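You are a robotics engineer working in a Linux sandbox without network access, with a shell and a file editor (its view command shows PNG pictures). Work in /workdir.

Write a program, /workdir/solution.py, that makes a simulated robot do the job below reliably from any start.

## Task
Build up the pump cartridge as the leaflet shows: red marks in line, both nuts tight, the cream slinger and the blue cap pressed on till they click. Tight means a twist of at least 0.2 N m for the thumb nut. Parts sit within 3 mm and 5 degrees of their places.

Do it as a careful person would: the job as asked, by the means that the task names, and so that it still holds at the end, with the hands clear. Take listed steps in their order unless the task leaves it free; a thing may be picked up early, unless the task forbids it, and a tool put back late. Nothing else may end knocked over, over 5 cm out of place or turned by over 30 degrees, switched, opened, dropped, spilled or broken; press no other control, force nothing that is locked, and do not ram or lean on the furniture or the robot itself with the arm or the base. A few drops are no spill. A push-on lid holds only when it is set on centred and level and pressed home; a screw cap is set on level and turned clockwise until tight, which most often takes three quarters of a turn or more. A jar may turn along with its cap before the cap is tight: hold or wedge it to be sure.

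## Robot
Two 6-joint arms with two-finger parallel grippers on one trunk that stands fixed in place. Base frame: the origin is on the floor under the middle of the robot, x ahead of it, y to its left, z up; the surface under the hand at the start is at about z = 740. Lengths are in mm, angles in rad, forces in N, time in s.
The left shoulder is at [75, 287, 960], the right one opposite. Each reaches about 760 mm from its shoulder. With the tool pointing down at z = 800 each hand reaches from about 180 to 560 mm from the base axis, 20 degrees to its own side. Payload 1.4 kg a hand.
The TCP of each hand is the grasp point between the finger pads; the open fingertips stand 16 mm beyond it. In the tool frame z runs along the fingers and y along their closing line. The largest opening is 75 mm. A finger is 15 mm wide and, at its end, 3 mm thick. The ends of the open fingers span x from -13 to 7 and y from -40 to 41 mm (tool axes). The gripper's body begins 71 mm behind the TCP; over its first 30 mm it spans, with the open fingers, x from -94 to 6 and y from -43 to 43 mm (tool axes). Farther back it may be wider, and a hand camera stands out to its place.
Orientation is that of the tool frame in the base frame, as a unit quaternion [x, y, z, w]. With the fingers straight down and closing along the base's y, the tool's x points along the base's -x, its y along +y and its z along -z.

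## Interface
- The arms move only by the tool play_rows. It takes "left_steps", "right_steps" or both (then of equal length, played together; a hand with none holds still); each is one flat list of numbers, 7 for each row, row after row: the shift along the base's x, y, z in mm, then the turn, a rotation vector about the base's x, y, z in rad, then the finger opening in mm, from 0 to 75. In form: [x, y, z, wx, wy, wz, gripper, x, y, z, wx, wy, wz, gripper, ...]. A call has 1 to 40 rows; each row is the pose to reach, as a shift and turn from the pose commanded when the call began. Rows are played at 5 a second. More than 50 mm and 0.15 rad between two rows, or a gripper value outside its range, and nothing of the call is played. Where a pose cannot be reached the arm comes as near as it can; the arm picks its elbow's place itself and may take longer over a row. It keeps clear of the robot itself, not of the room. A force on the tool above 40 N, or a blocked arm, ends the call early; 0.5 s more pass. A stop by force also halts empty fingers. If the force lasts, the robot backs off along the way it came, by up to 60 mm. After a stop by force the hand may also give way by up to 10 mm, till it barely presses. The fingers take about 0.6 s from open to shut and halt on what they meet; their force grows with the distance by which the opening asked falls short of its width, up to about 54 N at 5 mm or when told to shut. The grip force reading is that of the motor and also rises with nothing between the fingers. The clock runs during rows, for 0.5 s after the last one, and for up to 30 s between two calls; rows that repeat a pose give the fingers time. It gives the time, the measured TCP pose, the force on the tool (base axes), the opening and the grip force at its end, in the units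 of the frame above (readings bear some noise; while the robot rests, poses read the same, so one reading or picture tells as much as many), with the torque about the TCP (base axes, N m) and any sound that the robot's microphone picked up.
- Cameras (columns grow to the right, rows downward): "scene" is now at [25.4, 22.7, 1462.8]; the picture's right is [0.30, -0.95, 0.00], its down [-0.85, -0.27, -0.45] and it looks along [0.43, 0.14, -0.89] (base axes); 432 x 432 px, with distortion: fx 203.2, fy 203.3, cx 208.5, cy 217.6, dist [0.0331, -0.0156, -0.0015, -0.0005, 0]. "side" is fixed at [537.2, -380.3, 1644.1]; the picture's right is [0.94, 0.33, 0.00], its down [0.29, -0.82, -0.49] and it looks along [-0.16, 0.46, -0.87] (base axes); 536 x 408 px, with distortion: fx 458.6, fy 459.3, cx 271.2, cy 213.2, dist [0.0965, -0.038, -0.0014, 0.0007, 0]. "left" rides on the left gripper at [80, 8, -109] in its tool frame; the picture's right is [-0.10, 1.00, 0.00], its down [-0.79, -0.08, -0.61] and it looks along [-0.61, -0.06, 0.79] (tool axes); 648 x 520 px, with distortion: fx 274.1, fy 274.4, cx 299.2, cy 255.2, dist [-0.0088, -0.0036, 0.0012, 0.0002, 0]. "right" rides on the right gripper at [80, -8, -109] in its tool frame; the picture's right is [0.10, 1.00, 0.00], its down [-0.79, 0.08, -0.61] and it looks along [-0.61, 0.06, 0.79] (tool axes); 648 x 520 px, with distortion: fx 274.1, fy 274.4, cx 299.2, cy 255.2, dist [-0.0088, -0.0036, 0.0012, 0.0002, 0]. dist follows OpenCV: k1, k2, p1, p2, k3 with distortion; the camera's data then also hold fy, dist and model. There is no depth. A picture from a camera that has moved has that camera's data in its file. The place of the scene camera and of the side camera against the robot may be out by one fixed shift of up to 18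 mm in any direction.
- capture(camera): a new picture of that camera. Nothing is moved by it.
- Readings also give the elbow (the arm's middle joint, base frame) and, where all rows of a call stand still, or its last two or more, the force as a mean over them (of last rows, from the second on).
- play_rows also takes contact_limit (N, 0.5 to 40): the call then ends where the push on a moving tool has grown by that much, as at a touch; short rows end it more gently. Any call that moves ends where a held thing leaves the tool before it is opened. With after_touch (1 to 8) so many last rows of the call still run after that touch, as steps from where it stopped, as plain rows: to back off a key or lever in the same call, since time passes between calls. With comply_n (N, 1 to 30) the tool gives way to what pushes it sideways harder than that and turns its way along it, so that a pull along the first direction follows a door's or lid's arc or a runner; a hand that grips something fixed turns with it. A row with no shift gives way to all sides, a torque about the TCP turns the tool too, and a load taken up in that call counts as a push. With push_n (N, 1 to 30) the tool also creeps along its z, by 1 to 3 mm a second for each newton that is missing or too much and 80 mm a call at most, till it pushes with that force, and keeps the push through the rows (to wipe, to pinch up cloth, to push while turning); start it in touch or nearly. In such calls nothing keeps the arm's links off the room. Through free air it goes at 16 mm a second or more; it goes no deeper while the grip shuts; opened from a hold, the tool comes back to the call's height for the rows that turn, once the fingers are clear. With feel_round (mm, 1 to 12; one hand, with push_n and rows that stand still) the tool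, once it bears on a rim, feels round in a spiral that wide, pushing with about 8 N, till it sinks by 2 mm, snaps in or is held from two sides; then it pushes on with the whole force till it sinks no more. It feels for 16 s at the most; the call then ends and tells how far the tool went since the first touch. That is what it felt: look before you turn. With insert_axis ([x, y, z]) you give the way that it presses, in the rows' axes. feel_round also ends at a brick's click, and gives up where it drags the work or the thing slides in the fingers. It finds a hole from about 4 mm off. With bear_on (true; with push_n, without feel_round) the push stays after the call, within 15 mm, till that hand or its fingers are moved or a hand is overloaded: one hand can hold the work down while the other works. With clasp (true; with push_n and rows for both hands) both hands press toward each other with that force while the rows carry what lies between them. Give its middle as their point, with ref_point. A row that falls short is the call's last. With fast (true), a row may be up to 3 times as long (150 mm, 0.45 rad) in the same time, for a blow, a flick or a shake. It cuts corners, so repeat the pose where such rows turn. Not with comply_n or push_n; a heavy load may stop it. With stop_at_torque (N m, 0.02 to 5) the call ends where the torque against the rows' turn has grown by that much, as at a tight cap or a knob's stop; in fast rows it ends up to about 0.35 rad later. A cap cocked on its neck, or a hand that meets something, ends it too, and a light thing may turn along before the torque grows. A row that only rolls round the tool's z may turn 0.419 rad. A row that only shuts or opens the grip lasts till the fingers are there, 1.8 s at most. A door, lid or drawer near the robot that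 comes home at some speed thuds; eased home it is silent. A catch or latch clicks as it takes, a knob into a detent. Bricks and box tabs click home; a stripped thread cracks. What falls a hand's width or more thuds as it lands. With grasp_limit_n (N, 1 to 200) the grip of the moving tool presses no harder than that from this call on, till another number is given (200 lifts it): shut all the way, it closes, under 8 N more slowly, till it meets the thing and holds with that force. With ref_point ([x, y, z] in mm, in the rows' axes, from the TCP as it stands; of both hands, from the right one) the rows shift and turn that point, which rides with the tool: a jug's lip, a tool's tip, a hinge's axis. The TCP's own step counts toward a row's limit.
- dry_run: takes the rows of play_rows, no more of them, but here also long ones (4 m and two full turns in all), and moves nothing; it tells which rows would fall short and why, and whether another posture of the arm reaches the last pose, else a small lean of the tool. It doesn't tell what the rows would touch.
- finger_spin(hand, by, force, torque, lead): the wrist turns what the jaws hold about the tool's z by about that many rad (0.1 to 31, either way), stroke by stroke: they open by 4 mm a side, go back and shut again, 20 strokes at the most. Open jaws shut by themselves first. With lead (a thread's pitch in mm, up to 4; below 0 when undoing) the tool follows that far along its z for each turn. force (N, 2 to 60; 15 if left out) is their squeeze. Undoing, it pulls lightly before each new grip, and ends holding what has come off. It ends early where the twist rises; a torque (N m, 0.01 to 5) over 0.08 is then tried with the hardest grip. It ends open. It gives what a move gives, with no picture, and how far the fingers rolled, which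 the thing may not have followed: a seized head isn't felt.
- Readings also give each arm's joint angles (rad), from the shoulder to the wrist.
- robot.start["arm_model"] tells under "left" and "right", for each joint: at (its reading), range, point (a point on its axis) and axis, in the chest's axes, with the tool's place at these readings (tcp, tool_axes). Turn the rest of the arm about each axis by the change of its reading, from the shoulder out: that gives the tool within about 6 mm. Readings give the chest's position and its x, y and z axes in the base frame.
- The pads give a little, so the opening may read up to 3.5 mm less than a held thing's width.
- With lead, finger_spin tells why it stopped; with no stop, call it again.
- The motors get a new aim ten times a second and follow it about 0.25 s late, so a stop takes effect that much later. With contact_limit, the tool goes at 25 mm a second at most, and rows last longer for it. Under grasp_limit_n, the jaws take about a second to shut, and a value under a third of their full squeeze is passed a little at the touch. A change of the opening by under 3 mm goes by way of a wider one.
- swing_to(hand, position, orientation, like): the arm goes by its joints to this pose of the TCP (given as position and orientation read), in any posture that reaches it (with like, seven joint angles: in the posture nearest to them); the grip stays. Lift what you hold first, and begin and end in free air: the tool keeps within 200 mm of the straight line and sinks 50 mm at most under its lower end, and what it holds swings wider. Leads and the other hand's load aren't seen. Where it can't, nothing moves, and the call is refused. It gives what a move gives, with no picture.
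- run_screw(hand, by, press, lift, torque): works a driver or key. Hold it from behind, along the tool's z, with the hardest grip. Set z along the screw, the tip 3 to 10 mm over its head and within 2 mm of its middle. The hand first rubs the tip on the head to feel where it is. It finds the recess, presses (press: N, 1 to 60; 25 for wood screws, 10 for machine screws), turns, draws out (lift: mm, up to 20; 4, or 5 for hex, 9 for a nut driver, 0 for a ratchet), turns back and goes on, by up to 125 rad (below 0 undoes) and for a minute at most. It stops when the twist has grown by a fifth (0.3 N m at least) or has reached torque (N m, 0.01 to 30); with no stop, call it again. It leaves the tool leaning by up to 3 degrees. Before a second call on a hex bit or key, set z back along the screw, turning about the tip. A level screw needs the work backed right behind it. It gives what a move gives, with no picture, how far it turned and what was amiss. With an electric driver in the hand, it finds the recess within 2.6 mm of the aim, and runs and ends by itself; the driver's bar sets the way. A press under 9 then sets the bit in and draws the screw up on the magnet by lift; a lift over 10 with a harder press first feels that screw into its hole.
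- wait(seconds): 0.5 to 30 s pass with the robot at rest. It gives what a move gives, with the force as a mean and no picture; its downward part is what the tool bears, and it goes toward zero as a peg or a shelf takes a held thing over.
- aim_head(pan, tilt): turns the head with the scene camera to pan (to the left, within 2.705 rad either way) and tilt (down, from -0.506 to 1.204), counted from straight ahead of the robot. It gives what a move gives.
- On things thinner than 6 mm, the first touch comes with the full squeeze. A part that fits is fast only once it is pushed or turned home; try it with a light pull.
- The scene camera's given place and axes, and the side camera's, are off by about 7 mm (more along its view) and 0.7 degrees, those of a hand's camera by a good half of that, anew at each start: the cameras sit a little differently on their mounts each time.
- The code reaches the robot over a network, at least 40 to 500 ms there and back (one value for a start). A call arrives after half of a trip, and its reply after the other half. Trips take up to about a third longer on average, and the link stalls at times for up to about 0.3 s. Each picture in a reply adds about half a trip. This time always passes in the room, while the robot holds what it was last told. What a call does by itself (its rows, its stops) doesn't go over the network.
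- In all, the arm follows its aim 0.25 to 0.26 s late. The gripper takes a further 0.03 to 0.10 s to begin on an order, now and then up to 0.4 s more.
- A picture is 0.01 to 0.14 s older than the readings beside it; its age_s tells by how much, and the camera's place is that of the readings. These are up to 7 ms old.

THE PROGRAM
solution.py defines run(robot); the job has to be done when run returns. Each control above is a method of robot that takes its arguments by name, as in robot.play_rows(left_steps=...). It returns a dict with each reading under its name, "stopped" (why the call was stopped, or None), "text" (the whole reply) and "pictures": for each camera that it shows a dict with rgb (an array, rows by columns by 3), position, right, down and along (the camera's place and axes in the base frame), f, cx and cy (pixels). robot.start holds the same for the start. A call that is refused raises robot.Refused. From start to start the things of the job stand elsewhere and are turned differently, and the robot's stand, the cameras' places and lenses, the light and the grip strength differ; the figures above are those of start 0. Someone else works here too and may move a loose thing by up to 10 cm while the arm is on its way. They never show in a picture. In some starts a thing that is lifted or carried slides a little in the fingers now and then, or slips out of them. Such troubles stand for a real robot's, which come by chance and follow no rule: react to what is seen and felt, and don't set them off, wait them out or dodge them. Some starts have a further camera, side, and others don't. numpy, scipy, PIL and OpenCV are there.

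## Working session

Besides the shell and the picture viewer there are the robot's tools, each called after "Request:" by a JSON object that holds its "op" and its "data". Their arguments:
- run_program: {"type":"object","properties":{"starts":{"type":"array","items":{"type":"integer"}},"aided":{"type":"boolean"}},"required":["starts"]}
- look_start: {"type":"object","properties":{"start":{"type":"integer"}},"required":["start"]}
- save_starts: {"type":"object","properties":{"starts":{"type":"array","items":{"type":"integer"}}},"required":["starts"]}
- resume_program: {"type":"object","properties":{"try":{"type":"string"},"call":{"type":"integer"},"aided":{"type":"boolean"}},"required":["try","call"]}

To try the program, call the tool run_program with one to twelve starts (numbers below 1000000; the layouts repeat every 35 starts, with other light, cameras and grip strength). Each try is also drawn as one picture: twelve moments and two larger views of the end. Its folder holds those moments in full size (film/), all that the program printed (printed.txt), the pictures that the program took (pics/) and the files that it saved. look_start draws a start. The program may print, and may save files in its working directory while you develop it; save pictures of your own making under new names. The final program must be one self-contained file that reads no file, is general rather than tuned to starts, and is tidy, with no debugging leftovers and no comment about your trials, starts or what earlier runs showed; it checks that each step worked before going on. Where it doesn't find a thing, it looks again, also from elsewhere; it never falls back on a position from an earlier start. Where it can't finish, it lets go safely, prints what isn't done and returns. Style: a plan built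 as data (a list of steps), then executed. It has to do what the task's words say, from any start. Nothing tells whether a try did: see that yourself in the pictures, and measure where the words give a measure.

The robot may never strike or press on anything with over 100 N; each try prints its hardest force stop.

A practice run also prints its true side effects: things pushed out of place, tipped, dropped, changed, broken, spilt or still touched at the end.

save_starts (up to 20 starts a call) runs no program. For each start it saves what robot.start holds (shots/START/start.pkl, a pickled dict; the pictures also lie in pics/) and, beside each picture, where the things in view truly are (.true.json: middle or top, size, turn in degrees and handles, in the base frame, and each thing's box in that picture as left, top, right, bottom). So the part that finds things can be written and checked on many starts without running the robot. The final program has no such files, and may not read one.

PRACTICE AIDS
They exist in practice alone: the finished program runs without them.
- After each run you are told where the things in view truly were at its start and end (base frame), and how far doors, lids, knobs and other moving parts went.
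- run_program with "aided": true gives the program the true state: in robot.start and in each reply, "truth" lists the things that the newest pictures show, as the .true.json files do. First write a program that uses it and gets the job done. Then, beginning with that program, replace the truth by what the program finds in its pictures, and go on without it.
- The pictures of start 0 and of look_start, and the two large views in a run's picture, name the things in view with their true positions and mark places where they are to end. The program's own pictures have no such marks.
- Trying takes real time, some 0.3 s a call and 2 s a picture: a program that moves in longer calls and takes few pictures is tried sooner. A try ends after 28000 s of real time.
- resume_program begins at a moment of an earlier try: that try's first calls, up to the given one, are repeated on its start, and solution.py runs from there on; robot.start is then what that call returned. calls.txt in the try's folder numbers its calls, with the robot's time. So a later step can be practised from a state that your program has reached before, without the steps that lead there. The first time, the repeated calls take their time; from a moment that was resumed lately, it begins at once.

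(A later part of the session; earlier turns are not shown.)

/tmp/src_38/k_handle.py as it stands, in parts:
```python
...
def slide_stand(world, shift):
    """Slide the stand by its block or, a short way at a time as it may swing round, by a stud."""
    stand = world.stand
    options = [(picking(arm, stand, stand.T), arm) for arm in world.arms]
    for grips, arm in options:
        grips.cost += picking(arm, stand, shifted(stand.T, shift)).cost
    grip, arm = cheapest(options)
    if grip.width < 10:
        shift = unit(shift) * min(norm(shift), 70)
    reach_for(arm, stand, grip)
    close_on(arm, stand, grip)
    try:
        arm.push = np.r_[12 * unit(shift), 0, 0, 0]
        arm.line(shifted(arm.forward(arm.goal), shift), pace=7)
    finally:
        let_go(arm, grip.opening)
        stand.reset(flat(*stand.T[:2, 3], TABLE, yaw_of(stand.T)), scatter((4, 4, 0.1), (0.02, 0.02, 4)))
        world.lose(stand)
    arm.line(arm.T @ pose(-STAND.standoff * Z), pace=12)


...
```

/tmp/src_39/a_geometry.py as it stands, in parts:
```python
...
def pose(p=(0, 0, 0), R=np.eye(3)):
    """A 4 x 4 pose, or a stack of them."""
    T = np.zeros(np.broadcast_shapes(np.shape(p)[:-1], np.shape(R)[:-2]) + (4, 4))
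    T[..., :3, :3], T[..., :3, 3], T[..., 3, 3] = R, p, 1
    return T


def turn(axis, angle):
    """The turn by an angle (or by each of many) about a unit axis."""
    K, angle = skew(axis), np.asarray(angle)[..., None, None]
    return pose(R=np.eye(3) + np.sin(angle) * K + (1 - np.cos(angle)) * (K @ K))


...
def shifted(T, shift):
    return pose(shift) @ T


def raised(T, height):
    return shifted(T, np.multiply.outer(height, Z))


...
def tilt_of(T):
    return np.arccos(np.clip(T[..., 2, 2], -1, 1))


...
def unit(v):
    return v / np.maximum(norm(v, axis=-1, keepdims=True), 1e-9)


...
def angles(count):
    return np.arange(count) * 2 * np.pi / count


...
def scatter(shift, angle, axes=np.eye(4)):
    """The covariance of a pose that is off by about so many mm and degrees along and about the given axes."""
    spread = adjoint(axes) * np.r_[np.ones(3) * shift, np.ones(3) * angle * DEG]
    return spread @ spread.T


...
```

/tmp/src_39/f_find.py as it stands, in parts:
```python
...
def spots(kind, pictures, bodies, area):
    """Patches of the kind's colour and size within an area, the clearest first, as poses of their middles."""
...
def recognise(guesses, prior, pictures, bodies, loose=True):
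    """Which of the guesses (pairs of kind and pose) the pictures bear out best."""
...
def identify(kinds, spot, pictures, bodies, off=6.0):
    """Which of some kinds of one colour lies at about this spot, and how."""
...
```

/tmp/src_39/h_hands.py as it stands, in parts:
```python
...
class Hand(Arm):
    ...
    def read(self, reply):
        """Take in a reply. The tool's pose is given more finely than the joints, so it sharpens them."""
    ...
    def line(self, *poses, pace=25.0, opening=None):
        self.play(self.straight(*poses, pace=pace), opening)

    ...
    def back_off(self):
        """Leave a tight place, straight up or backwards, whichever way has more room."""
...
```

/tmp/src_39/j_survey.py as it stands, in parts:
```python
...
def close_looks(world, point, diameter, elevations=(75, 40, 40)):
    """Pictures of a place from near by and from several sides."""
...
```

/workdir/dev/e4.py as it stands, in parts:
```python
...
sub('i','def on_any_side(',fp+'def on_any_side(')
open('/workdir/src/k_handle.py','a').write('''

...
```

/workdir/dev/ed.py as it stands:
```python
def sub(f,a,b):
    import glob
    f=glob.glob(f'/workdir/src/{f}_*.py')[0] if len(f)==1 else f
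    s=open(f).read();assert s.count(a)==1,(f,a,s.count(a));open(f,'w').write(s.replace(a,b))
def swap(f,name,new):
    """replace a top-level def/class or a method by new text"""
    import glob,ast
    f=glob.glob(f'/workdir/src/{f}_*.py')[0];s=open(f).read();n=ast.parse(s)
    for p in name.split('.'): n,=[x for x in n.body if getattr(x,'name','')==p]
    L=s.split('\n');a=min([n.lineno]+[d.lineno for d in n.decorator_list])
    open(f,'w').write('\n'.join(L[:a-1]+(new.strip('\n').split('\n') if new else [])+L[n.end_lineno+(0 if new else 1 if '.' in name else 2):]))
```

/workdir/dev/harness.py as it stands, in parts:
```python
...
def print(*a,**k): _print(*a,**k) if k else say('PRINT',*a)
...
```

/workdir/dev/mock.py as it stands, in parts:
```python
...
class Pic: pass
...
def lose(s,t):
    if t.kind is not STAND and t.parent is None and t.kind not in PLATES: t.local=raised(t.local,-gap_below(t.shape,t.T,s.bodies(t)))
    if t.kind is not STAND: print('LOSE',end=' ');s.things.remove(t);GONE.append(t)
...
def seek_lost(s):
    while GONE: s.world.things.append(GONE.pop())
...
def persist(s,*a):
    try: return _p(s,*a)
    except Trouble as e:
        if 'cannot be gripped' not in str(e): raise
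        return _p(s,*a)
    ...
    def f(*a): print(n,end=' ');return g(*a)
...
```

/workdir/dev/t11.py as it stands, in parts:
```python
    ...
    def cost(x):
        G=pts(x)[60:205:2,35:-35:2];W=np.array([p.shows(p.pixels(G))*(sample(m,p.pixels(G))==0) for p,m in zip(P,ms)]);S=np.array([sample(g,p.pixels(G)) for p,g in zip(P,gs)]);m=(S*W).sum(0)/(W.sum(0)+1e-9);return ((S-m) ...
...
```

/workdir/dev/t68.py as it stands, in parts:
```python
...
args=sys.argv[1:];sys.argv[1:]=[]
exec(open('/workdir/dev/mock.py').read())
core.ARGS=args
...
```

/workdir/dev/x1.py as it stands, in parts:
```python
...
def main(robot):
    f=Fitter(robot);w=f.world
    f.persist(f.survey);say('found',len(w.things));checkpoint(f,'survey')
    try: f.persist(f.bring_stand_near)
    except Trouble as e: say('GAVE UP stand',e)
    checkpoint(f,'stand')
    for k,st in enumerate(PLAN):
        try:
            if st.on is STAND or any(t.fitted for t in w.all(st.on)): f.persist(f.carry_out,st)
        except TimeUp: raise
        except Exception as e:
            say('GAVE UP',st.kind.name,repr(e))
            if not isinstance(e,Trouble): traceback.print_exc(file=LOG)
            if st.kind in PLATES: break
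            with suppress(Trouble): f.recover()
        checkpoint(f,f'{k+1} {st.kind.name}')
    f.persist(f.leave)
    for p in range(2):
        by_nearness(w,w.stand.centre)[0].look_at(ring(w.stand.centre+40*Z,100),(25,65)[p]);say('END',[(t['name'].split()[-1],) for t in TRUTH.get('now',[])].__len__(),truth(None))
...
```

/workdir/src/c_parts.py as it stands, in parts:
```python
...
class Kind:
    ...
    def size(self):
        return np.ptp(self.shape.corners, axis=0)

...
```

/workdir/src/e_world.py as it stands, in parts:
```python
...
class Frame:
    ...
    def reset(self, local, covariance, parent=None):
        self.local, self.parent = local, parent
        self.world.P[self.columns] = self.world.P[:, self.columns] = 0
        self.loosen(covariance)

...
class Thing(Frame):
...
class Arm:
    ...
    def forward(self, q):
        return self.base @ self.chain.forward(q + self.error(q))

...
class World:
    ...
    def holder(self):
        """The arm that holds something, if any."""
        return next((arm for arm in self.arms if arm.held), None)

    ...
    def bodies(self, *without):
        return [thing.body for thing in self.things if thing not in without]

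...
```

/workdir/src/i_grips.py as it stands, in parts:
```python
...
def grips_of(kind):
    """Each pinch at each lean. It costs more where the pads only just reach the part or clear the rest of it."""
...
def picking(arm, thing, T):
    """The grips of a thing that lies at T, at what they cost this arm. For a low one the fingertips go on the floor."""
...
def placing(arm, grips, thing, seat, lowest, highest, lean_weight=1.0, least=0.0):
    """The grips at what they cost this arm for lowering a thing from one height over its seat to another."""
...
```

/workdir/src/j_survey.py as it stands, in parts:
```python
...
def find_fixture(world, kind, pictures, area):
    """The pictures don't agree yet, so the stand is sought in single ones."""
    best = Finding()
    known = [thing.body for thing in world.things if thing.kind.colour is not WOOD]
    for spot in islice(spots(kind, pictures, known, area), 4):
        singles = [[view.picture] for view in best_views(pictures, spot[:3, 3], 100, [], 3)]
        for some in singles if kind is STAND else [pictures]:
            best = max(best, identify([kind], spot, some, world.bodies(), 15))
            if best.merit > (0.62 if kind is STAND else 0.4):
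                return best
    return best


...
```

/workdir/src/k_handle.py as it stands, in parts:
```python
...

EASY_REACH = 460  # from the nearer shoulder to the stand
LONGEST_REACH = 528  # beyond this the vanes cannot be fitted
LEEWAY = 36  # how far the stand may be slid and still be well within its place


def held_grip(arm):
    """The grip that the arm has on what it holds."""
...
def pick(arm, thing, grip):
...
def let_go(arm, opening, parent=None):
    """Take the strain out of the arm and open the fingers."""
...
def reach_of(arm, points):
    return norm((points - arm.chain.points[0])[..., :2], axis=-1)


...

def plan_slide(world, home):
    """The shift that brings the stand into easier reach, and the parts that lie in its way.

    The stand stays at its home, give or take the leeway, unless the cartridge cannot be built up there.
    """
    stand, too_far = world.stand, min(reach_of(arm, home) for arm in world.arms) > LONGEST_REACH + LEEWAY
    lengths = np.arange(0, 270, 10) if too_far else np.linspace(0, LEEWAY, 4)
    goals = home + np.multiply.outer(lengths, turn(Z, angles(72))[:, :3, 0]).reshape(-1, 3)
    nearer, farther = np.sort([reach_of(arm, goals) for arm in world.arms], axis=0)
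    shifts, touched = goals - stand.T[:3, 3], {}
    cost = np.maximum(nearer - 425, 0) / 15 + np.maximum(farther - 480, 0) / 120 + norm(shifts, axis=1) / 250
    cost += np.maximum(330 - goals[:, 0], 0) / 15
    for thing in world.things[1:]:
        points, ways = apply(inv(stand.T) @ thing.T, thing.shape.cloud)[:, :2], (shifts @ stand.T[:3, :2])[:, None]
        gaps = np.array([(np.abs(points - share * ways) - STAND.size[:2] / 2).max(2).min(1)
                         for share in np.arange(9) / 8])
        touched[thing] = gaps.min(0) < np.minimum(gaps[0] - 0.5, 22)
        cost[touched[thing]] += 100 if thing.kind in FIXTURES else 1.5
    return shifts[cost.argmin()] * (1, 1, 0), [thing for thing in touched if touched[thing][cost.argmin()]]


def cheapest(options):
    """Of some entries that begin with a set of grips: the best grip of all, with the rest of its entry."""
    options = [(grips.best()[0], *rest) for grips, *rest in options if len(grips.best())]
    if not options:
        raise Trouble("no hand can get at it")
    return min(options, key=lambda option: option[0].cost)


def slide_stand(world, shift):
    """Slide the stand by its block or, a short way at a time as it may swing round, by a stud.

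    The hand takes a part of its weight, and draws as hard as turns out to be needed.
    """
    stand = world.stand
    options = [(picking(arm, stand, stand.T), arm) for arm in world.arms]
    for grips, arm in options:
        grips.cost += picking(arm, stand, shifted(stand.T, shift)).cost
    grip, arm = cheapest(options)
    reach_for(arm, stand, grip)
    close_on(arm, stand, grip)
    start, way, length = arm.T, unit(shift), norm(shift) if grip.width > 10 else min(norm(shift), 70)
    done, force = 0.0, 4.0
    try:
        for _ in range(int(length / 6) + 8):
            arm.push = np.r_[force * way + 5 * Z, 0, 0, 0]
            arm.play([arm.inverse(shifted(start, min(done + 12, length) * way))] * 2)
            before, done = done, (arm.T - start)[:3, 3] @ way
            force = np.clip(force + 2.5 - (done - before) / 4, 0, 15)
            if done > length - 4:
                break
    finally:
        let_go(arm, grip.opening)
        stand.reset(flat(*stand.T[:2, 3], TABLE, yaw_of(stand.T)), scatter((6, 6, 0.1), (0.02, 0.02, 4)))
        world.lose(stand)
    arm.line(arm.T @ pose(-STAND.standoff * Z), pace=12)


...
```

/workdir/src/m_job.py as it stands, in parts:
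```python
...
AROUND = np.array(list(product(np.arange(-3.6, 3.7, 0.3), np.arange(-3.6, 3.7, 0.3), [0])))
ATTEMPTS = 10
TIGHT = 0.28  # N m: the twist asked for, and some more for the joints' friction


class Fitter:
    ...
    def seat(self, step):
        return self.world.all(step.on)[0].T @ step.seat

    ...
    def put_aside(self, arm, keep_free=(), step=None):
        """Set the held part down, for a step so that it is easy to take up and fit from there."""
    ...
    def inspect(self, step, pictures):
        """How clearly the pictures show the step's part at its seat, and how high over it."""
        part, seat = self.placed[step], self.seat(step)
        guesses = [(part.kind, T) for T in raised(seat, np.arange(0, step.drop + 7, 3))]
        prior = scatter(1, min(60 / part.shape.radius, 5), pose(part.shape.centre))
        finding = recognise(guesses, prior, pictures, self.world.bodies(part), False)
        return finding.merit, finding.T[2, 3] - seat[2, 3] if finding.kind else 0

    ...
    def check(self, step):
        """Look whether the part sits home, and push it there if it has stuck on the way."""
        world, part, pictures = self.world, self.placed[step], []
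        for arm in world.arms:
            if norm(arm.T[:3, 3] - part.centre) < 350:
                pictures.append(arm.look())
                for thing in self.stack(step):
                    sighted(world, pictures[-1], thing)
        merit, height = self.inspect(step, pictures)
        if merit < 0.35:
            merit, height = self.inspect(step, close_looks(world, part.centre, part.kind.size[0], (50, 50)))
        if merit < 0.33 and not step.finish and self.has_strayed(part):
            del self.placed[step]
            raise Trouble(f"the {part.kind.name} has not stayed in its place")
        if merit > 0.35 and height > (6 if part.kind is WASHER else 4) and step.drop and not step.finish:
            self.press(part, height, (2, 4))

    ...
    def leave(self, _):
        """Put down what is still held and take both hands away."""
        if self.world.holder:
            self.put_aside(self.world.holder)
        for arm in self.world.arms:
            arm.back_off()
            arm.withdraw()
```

```bash
cd /workdir/dev; grep -m3 "inspect" ../runs/040_start291/log.txt; sed -i 's/\\d+ inspect /\\d+ Fitter.inspect /' t76.py; python t76.py
```

```text
  87 Fitter.inspect [0.31 0.26] [86, 87] [([28.4, 17.2], 22.0, 136, 0)] [0.2s]
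  92 Fitter.inspect [0.43 5.77] [90, 92] [([28.4, 17.2], 22.0, 136, 0)] [0.2s]
 121 Fitter.inspect [ 0.32 -1.38] [120, 121] [([-22.2, 22.5], 29.0, -100, 43), ([28.4, 17.2], 22.0, 136, 0)] [0.1s]
dowel pin 118 [0.12 0.28 0.29 0.29 0.33 0.34 0.34 0.34] 0.42
thick stator ring 66 [0.56 0.57 0.58 0.58 0.58 0.58 0.58 0.59] 0.63
tall rotor 66 [0.52 0.53 0.53 0.53 0.54 0.55 0.55 0.55] 0.6
long vane 118 [0.35 0.35 0.36 0.39 0.39 0.42 0.43 0.44] 0.55
middle plate 61 [0.61 0.62 0.62 0.63 0.63 0.63 0.63 0.64] 0.7
thin stator ring 60 [0.54 0.55 0.56 0.57 0.57 0.57 0.58 0.58] 0.66
short rotor 60 [0.51 0.53 0.55 0.56 0.56 0.56 0.58 0.58] 0.64
short vane 101 [0.36 0.36 0.39 0.39 0.4  0.4  0.4  0.42] 0.57
end cover 58 [0.59 0.64 0.65 0.65 0.65 0.66 0.66 0.67] 0.74
washer 102 [0.25 0.41 0.41 0.43 0.45 0.46 0.46 0.47] 0.56
thumb nut 99 [0.51 0.51 0.52 0.53 0.53 0.54 0.54 0.55] 0.6
bearing bush 51 [0.49 0.5  0.5  0.51 0.52 0.52 0.52 0.52] 0.58
slinger 50 [0.46 0.48 0.5  0.51 0.55 0.55 0.57 0.57] 0.65
blue cap 46 [0.56 0.56 0.56 0.58 0.6  0.61 0.62 0.62] 0.66
red valve 46 [0.48 0.49 0.49 0.5  0.5  0.5  0.5  0.51] 0.55
14
040_start291 2 0.12 askew 0.34 50 [4. 2. 8.] 0.3s
034_start219 2 0.29 askew 0.19 27 [-0. -0.  9.] 0.3s
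033_start177 1 0.33 askew 0.26 53 [ 0.  4. 13.] 0.2s
034_start233 2 0.34 askew 0.3 17 [ 0. -1.  7.] 0.2s
035_start279 1 0.34 askew 0.23 25 [-2. -1. 10.] 0.3s
033_start189 2 0.35 askew 0.24 24 [-3. -3. 10.] 0.3s
035_start249 2 0.36 askew 0.23 39 [ 1.  3. 11.] 0.3s
035_start279 2 0.36 askew 0.25 25 [ 3.  1. 12.] 0.3s
035_start272 2 0.37 askew 0.25 82 [ 1.  3. 11.] 0.3s
034_start233 1 0.38 askew 0.29 3 [3. 1. 7.] 0.3s
033_start189 1 0.39 askew 0.22 29 [1. 1. 9.] 0.3s
033_start194 2 0.41 askew 0.31 4 [1. 2. 6.] 0.3s
034_start238 2 0.43 askew 0.28 11 [0. 2. 7.] 0.3s
040_start291 1 0.43 askew 0.28 19 [ 2. -1.  8.] 0.3s
```

```bash
cd /workdir/dev; cat > /tmp/e2.py <<'E'
import sys;sys.path.insert(0,'/workdir/dev')
from ed import *
sub('k','''EASY_REACH = 460  # from the nearer shoulder to the stand
LONGEST_REACH = 528  # beyond this the vanes cannot be fitted
LEEWAY = 36  # how far the stand may be slid and still be well within its place


''','')
sub('k','''def plan_slide(world, home):
    """The shift that brings the stand into easier reach, and the parts that lie in its way.

    The stand stays at its home, give or take the leeway, unless the cartridge cannot be built up there.
    """
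    stand, too_far = world.stand, min(reach_of(arm, home) for arm in world.arms) > LONGEST_REACH + LEEWAY
    lengths = np.arange(0, 270, 10) if too_far else np.linspace(0, LEEWAY, 4)
''','''def plan_slide(world, home, leeway):
    """The shift that brings the stand into easier reach, no more than so far from home, and the parts in its way."""
    stand, lengths = world.stand, np.linspace(0, leeway, leeway // 9 + 1)
''')
sub('k','''    """Slide the stand by its block or, a short way at a time as it may swing round, by a stud.

    The hand takes a part of its weight, and draws as hard as turns out to be needed.
    """
''','''    """Slide the stand by its block or, a short way at a time as it may swing round, by a stud."""
''')
s=open('/workdir/src/k_handle.py').read();a=s.index('    start, way, length = arm.T');b=s.index('    finally:\n        let_go(arm, grip.opening)')
sub('k',s[a:b],'''    start, way, length = arm.T, unit(shift), norm(shift) if grip.width > 10 else min(norm(shift), 70)
    try:
        arm.push = np.r_[9 * way + 3 * Z, 0, 0, 0]
        for _ in range(4):
            rest = length - (arm.T - start)[:3, 3] @ way
            if rest > 5:
                arm.line(shifted(arm.forward(arm.goal), rest * way), pace=7)
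''')
sub('m','ATTEMPTS = 10\n','''ATTEMPTS = 10
EASY_REACH = 460  # from the nearer shoulder to the stand
LEEWAYS = 45, 260  # how far the stand is slid: within its place, or farther if the parts cannot be fitted there
''')
swap('m','Fitter.bring_stand_near','''
    def bring_stand_near(self, leeway, _):
        """Slide the stand nearer where it is hard to reach, first putting aside the parts that are in its way."""
        world = self.world
        for _ in range(12):
            self.seek_lost()
            if not world.holder and min(reach_of(arm, world.stand.centre) for arm in world.arms) < EASY_REACH:
                return
            shift, parts = plan_slide(world, self.home.T[:3, 3], leeway)
            if parts and not world.holder:
                grip, arm, part = cheapest((picking(arm, part, part.T), arm, part)
                                           for arm in world.arms for part in parts)
                pick(arm, part, grip)
            if world.holder:
                way = [(STAND_SWEEP, shifted(world.stand.T, share * shift)) for share in np.linspace(0, 1, 5)]
                self.put_aside(world.holder, way)
            elif norm(shift) > 10:
                slide_stand(world, shift)
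            else:
                return

    def can_build(self):
        """Go through the plan in thought. Tells whether some hand reaches each seat, with a little to spare."""
        world, things = self.world, self.world.things
        world.things = [Thing(world, STAND, shifted(world.stand.T, 7 * X), scatter(0, 0)), *world.all(LEAFLET)]
        costs = []
        for step in PLAN:
            part = world.add(step.kind, self.seat(step), scatter(0, 0))
            costs.append(min(self.placing(arm, grips_of(step.kind), part, step).cost.min() for arm in world.arms))
        world.things = things
        return np.isfinite(costs).all()
''')
swap('m','Fitter.has_strayed','''
    def is_askew(self, step, pictures, merit):
        """Whether the pictures show the step's part leaning in the mouth of its hole, more clearly than at its seat."""
        part, mouth = self.placed[step], raised(self.seat(step), step.rims[-1] - 3)
        guesses = [(part.kind, T) for tilt in (25, 50, 80) for T in mouth @ turn(Z, angles(12)) @ turn(Y, tilt * DEG)]
        finding = recognise(guesses, scatter(2, 12, pose(part.shape.centre)), pictures, self.world.bodies(part), False)
        if finding.merit > max(merit + 0.1, 0.25) and tilt_of(finding.T) > 0.3:
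            part.reset(finding.T, scatter(1.5, 8))
            part.fitted = False
        return not part.fitted

    def has_strayed(self, part):
        """Whether a part that isn't to be seen at its seat is found somewhere else."""
        world = self.world
        world.lose(part)
        known = list(world.things)
        self.seek_lost()
        if any(norm(thing.centre - part.centre) > 7 for thing in world.all(part.kind) if thing not in known):
            return True
        world.things = [*known, part]
        return False
''')
sub('m','''            merit, height = self.inspect(step, close_looks(world, part.centre, part.kind.size[0], (50, 50)))
        if merit < 0.33 and not step.finish and self.has_strayed(part):''','''            pictures = close_looks(world, part.centre, part.kind.size[0], (50, 50))
            merit, height = self.inspect(step, pictures)
        if merit < 0.33 and not step.finish and (self.is_askew(step, pictures, merit) or self.has_strayed(part)):''')
sub('m','''        if self.world.holder:
            self.put_aside(self.world.holder)
''','''        if self.world.holder:
            self.world.holder.back_off()
            self.put_aside(self.world.holder)
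''')
sub('z','''        with suppress(Trouble):
            fitter.persist(fitter.bring_stand_near)
''','''        for leeway in LEEWAYS:
            with suppress(Trouble):
                fitter.persist(fitter.bring_stand_near, leeway)
            if fitter.can_build():
                break
''')
sub('j','''    for spot in islice(spots(kind, pictures, known, area), 4):
''','''    for rank, spot in enumerate(islice(spots(kind, pictures, known, area), 4)):
''')
sub('j','''            best = max(best, identify([kind], spot, some, world.bodies(), 15))
''','''            finding = identify([kind], spot, some, world.bodies(), 15)
            best = max(best, replace(finding, merit=finding.merit - 0.05 * rank))
''')
sub('/workdir/dev/x1.py','''    try: f.persist(f.bring_stand_near)
    except Trouble as e: say('GAVE UP stand',e)
''','''    for leeway in LEEWAYS:
        try: f.persist(f.bring_stand_near,leeway)
        except Trouble as e: say('GAVE UP stand',e)
        ok=f.can_build();say('CAN BUILD',leeway,ok,[round(reach_of(a,w.stand.centre)) for a in w.arms])
        if ok: break
''')
E
python /tmp/e2.py; W=170 ./lf 040_start283 318 400 " see \|identify" | head -40;  W=170 ./lf 040_start287 284 312 " see " | head -20
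```

```text
 326 drag short vane cost 4.51 at [5 -3 21] lean 41 shift [-23 -39 0] 
 338 seek short vane [(([550, 170, 814]), 0), (([675, -15, 743]), 89)] true [([678, -15, 742], 90, 90), ([551, 167, 814], 107, 0)] [3.4s]
 338 choose_grip short vane at [675 -22 743] cost inf 
 338 improvised short vane 
 340 drag TROUBLE the right arm cannot go straight there
 340 PRINT trying again: the right arm cannot go straight there
 342 choose_grip short vane at [679 -19 740] cost inf 
 342 improvised short vane 
 342 PRINT trying again: no hand can get at it
 354 seek short vane [(([549, 170, 814]), 0), (([676, -15, 742]), 90)] true [([678, -15, 742], 90, 90), ([551, 167, 814], 107, 0)] [5.6s]
 354 choose_grip short vane at [683 -15 742] cost inf 
 354 improvised short vane 
 354 PRINT trying again: no hand can get at it
 367 seek short vane [(([549, 170, 814]), 0), (([676, -15, 742]), 89)] true [([678, -15, 742], 90, 90), ([551, 167, 814], 107, 0)] [4.4s]
 367 choose_grip short vane at [683 -15 742] cost inf 
 367 improvised short vane 
 375 drag short vane cost 4.56 at [0 10 3] lean 52 shift [-64 64 0] 
 388 seek short vane [(([549, 169, 814]), 0), (([610, 55, 742]), 89)] true [([613, 55, 742], 56, 90), ([551, 167, 814], 107, 0)] [4.9s]
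 388 choose_grip short vane at [604 59 742] cost 17.22 left w=13.0 lean=31 
 394 close_on 12.3 of 13.0 
 395 choose_grip short vane at [409 289 742] cost 6.44 left w=13.0 lean=30 

 288 inspect [0.63 0.33] [287, 288] [([-16.6, -0], 34, 179, 0)] 
 288 ==== checkpoint 6 long vane real 1178s cpu 143s
 288 choose_grip middle plate at [694 440 749] cost 5.34 left w=60.0 lean=43 [1.4s]
 290 PRINT trying again: the middle plate is not where it was
 298 identify [780 412.5 749] middle plate 0.79 tilt 0 proof 0 
 298 seek middle plate [(([781, 413, 745]), 0)] true [([778, 413, 745], 11, 0)] [2.1s]
 298 choose_grip middle plate at [781 413 740] cost inf 
 298 improvised middle plate 
 305 !! play_rows stopped in row 8 (left hand): the arm was blocked (hand on something outside); the commanded pose is now the measured one ['stopped in row 8 (left hand)
 305 drag TROUBLE stopped in row 8 (left hand): the arm was blocked (hand on something outside); the commanded pose is now the measured one
 305 PRINT trying again: stopped in row 8 (left hand): the arm was blocked (hand on something outside); the commanded pose is now the measured one
```

```bash
cd /workdir/dev; python - <<'E'
from ed import *
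sub('/workdir/dev/mock.py','''    try: f.persist(f.bring_stand_near)
    except Trouble as e: print('GAVE UP',e,end=' ')
''','''    for leeway in LEEWAYS:
        try: f.persist(f.bring_stand_near,leeway)
        except Trouble as e: print('GAVE UP',e,end=' ')
        ok=f.can_build();print('CAN',ok,[round(reach_of(a,w.stand.centre)) for a in w.arms],round(norm((w.stand.T-f.home.T)[:3,3])),end=' ')
        if ok: break
''')
E
(SKIP=1 python mock.py 1 7 15 21 10 5 3 > /tmp/m1.txt 2>&1 & SKIP=1 python mock.py 18 19 31 14 4 12 25 > /tmp/m2.txt 2>&1; wait); cat /tmp/m1.txt /tmp/m2.txt | grep .
```

```text
## 1 1 [566. 100. 795.] slide_stand l6 CAN True [518, 627] 27 [539. 105. 795.] [10. 28.] 18
## 7 7 [631.  74. 795.] slide_stand l6 CAN False [569, 653] 45 l60 set_down slide_stand r60 CAN True [392, 492] 251 [380.  74. 795.] [30. 98.] 56
## 15 15 [611. 284. 795.] l60 set_down slide_stand l60 CAN True [507, 770] 45 [566. 280. 795.] [21. 65.] 17
## 21 21 [517. 111. 795.] l24 set_down slide_stand l60 CAN True [451, 606] 45 [480. 137. 795.] [21. 67.] 23
## 10 10 [526. 184. 795.] l60 set_down slide_stand l60 CAN True [435, 648] 45 [482. 192. 795.] [21. 65.] 21
## 5 5 [524. 233. 795.] slide_stand l60 CAN True [443, 700] 27 [500. 244. 795.] [10. 29.] 18
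## 3 3 [561. 158. 795.] slide_stand l60 CAN True [492, 694] 45 [542. 199. 795.] [10. 32.] 15
## 18 18 [594. 178. 795.] slide_stand l60 CAN True [503, 690] 45 [550. 186. 795.] [10. 31.] 17
## 19 19 [566. 117. 795.] slide_stand l60 CAN False [507, 656] 36 l60 set_down slide_stand l60 CAN True [406, 501] 176 [396.  71. 795.] [ 29. 100.] 63
## 31 31 [606. 229. 795.] slide_stand l60 CAN True [506, 729] 45 [561. 229. 795.] [10. 30.] 17
## 14 14 [616.  75. 795.] slide_stand l60 CAN False [568, 668] 36 l24 set_down l14 set_down slide_stand l6 slide_stand l6 CAN True [458, 543] 160 [456.  71. 795.] [ 48. 165.] 72
## 4 4 [603. 111. 795.] slide_stand l6 CAN False [530, 654] 45 l14 set_down l4 set_down slide_stand l6 slide_stand l6 CAN True [403, 552] 183 [420. 119. 795.] [ 48. 151.] 73
## 12 12 [498.  97. 795.] slide_stand l60 CAN True [438, 572] 45 [456. 112. 795.] [10. 30.] 20
## 25 25 [274. 170. 795.] CAN True [250, 516] 0 [274. 170. 795.] [0 0] 17
```

```bash
cd /workdir/dev; python - <<'E'
from ed import *
sub('k','''        touched[thing] = gaps.min(0) < np.minimum(gaps[0] - 0.5, 22)
        cost[touched[thing]] += 100 if thing.kind in FIXTURES else 1.5
''','''        clearance, bother = (10 + leeway / 20, 100) if thing.kind in FIXTURES else (22, 1.5)
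        touched[thing] = gaps.min(0) < np.minimum(gaps[0] - 0.5, clearance)
        cost[touched[thing]] += bother
''')
E
(SKIP=1 python mock.py 1 9 34 > /tmp/m1.txt 2>&1 & SKIP=1 python mock.py 19 11 > /tmp/m2.txt 2>&1; wait); cat /tmp/m1.txt /tmp/m2.txt | grep .; df -h /workdir | tail -1; cat ../solution.py | head -3
```

```text
## 1 1 [566. 100. 795.] slide_stand l6 CAN True [518, 627] 27 [539. 105. 795.] [10. 28.] 19
## 9 9 [524.  35. 795.] slide_stand l60 CAN True [490, 552] 45 [483.  54. 795.] [10. 30.] 22
## 34 34 [524.  68. 795.] slide_stand l60 CAN True [480, 597] 45 [498. 105. 795.] [10. 31.] 22
## 19 19 [566. 117. 795.] slide_stand l60 CAN True [500, 657] 45 [537. 151. 795.] [10. 33.] 20
## 11 11 [558. 165. 795.] slide_stand l60 slide_stand l60 CAN True [471, 662] 45 [516. 180. 795.] [18. 51.] 21
/dev/vda        252G   16G   66G  20% /
import sys;sys.path.insert(0,'/workdir/dev')
import core
for f in ('harness','x1'): exec(compile(open(f'/workdir/dev/{f}.py').read(),f'/workdir/dev/{f}.py','exec'),core.__dict__)
```

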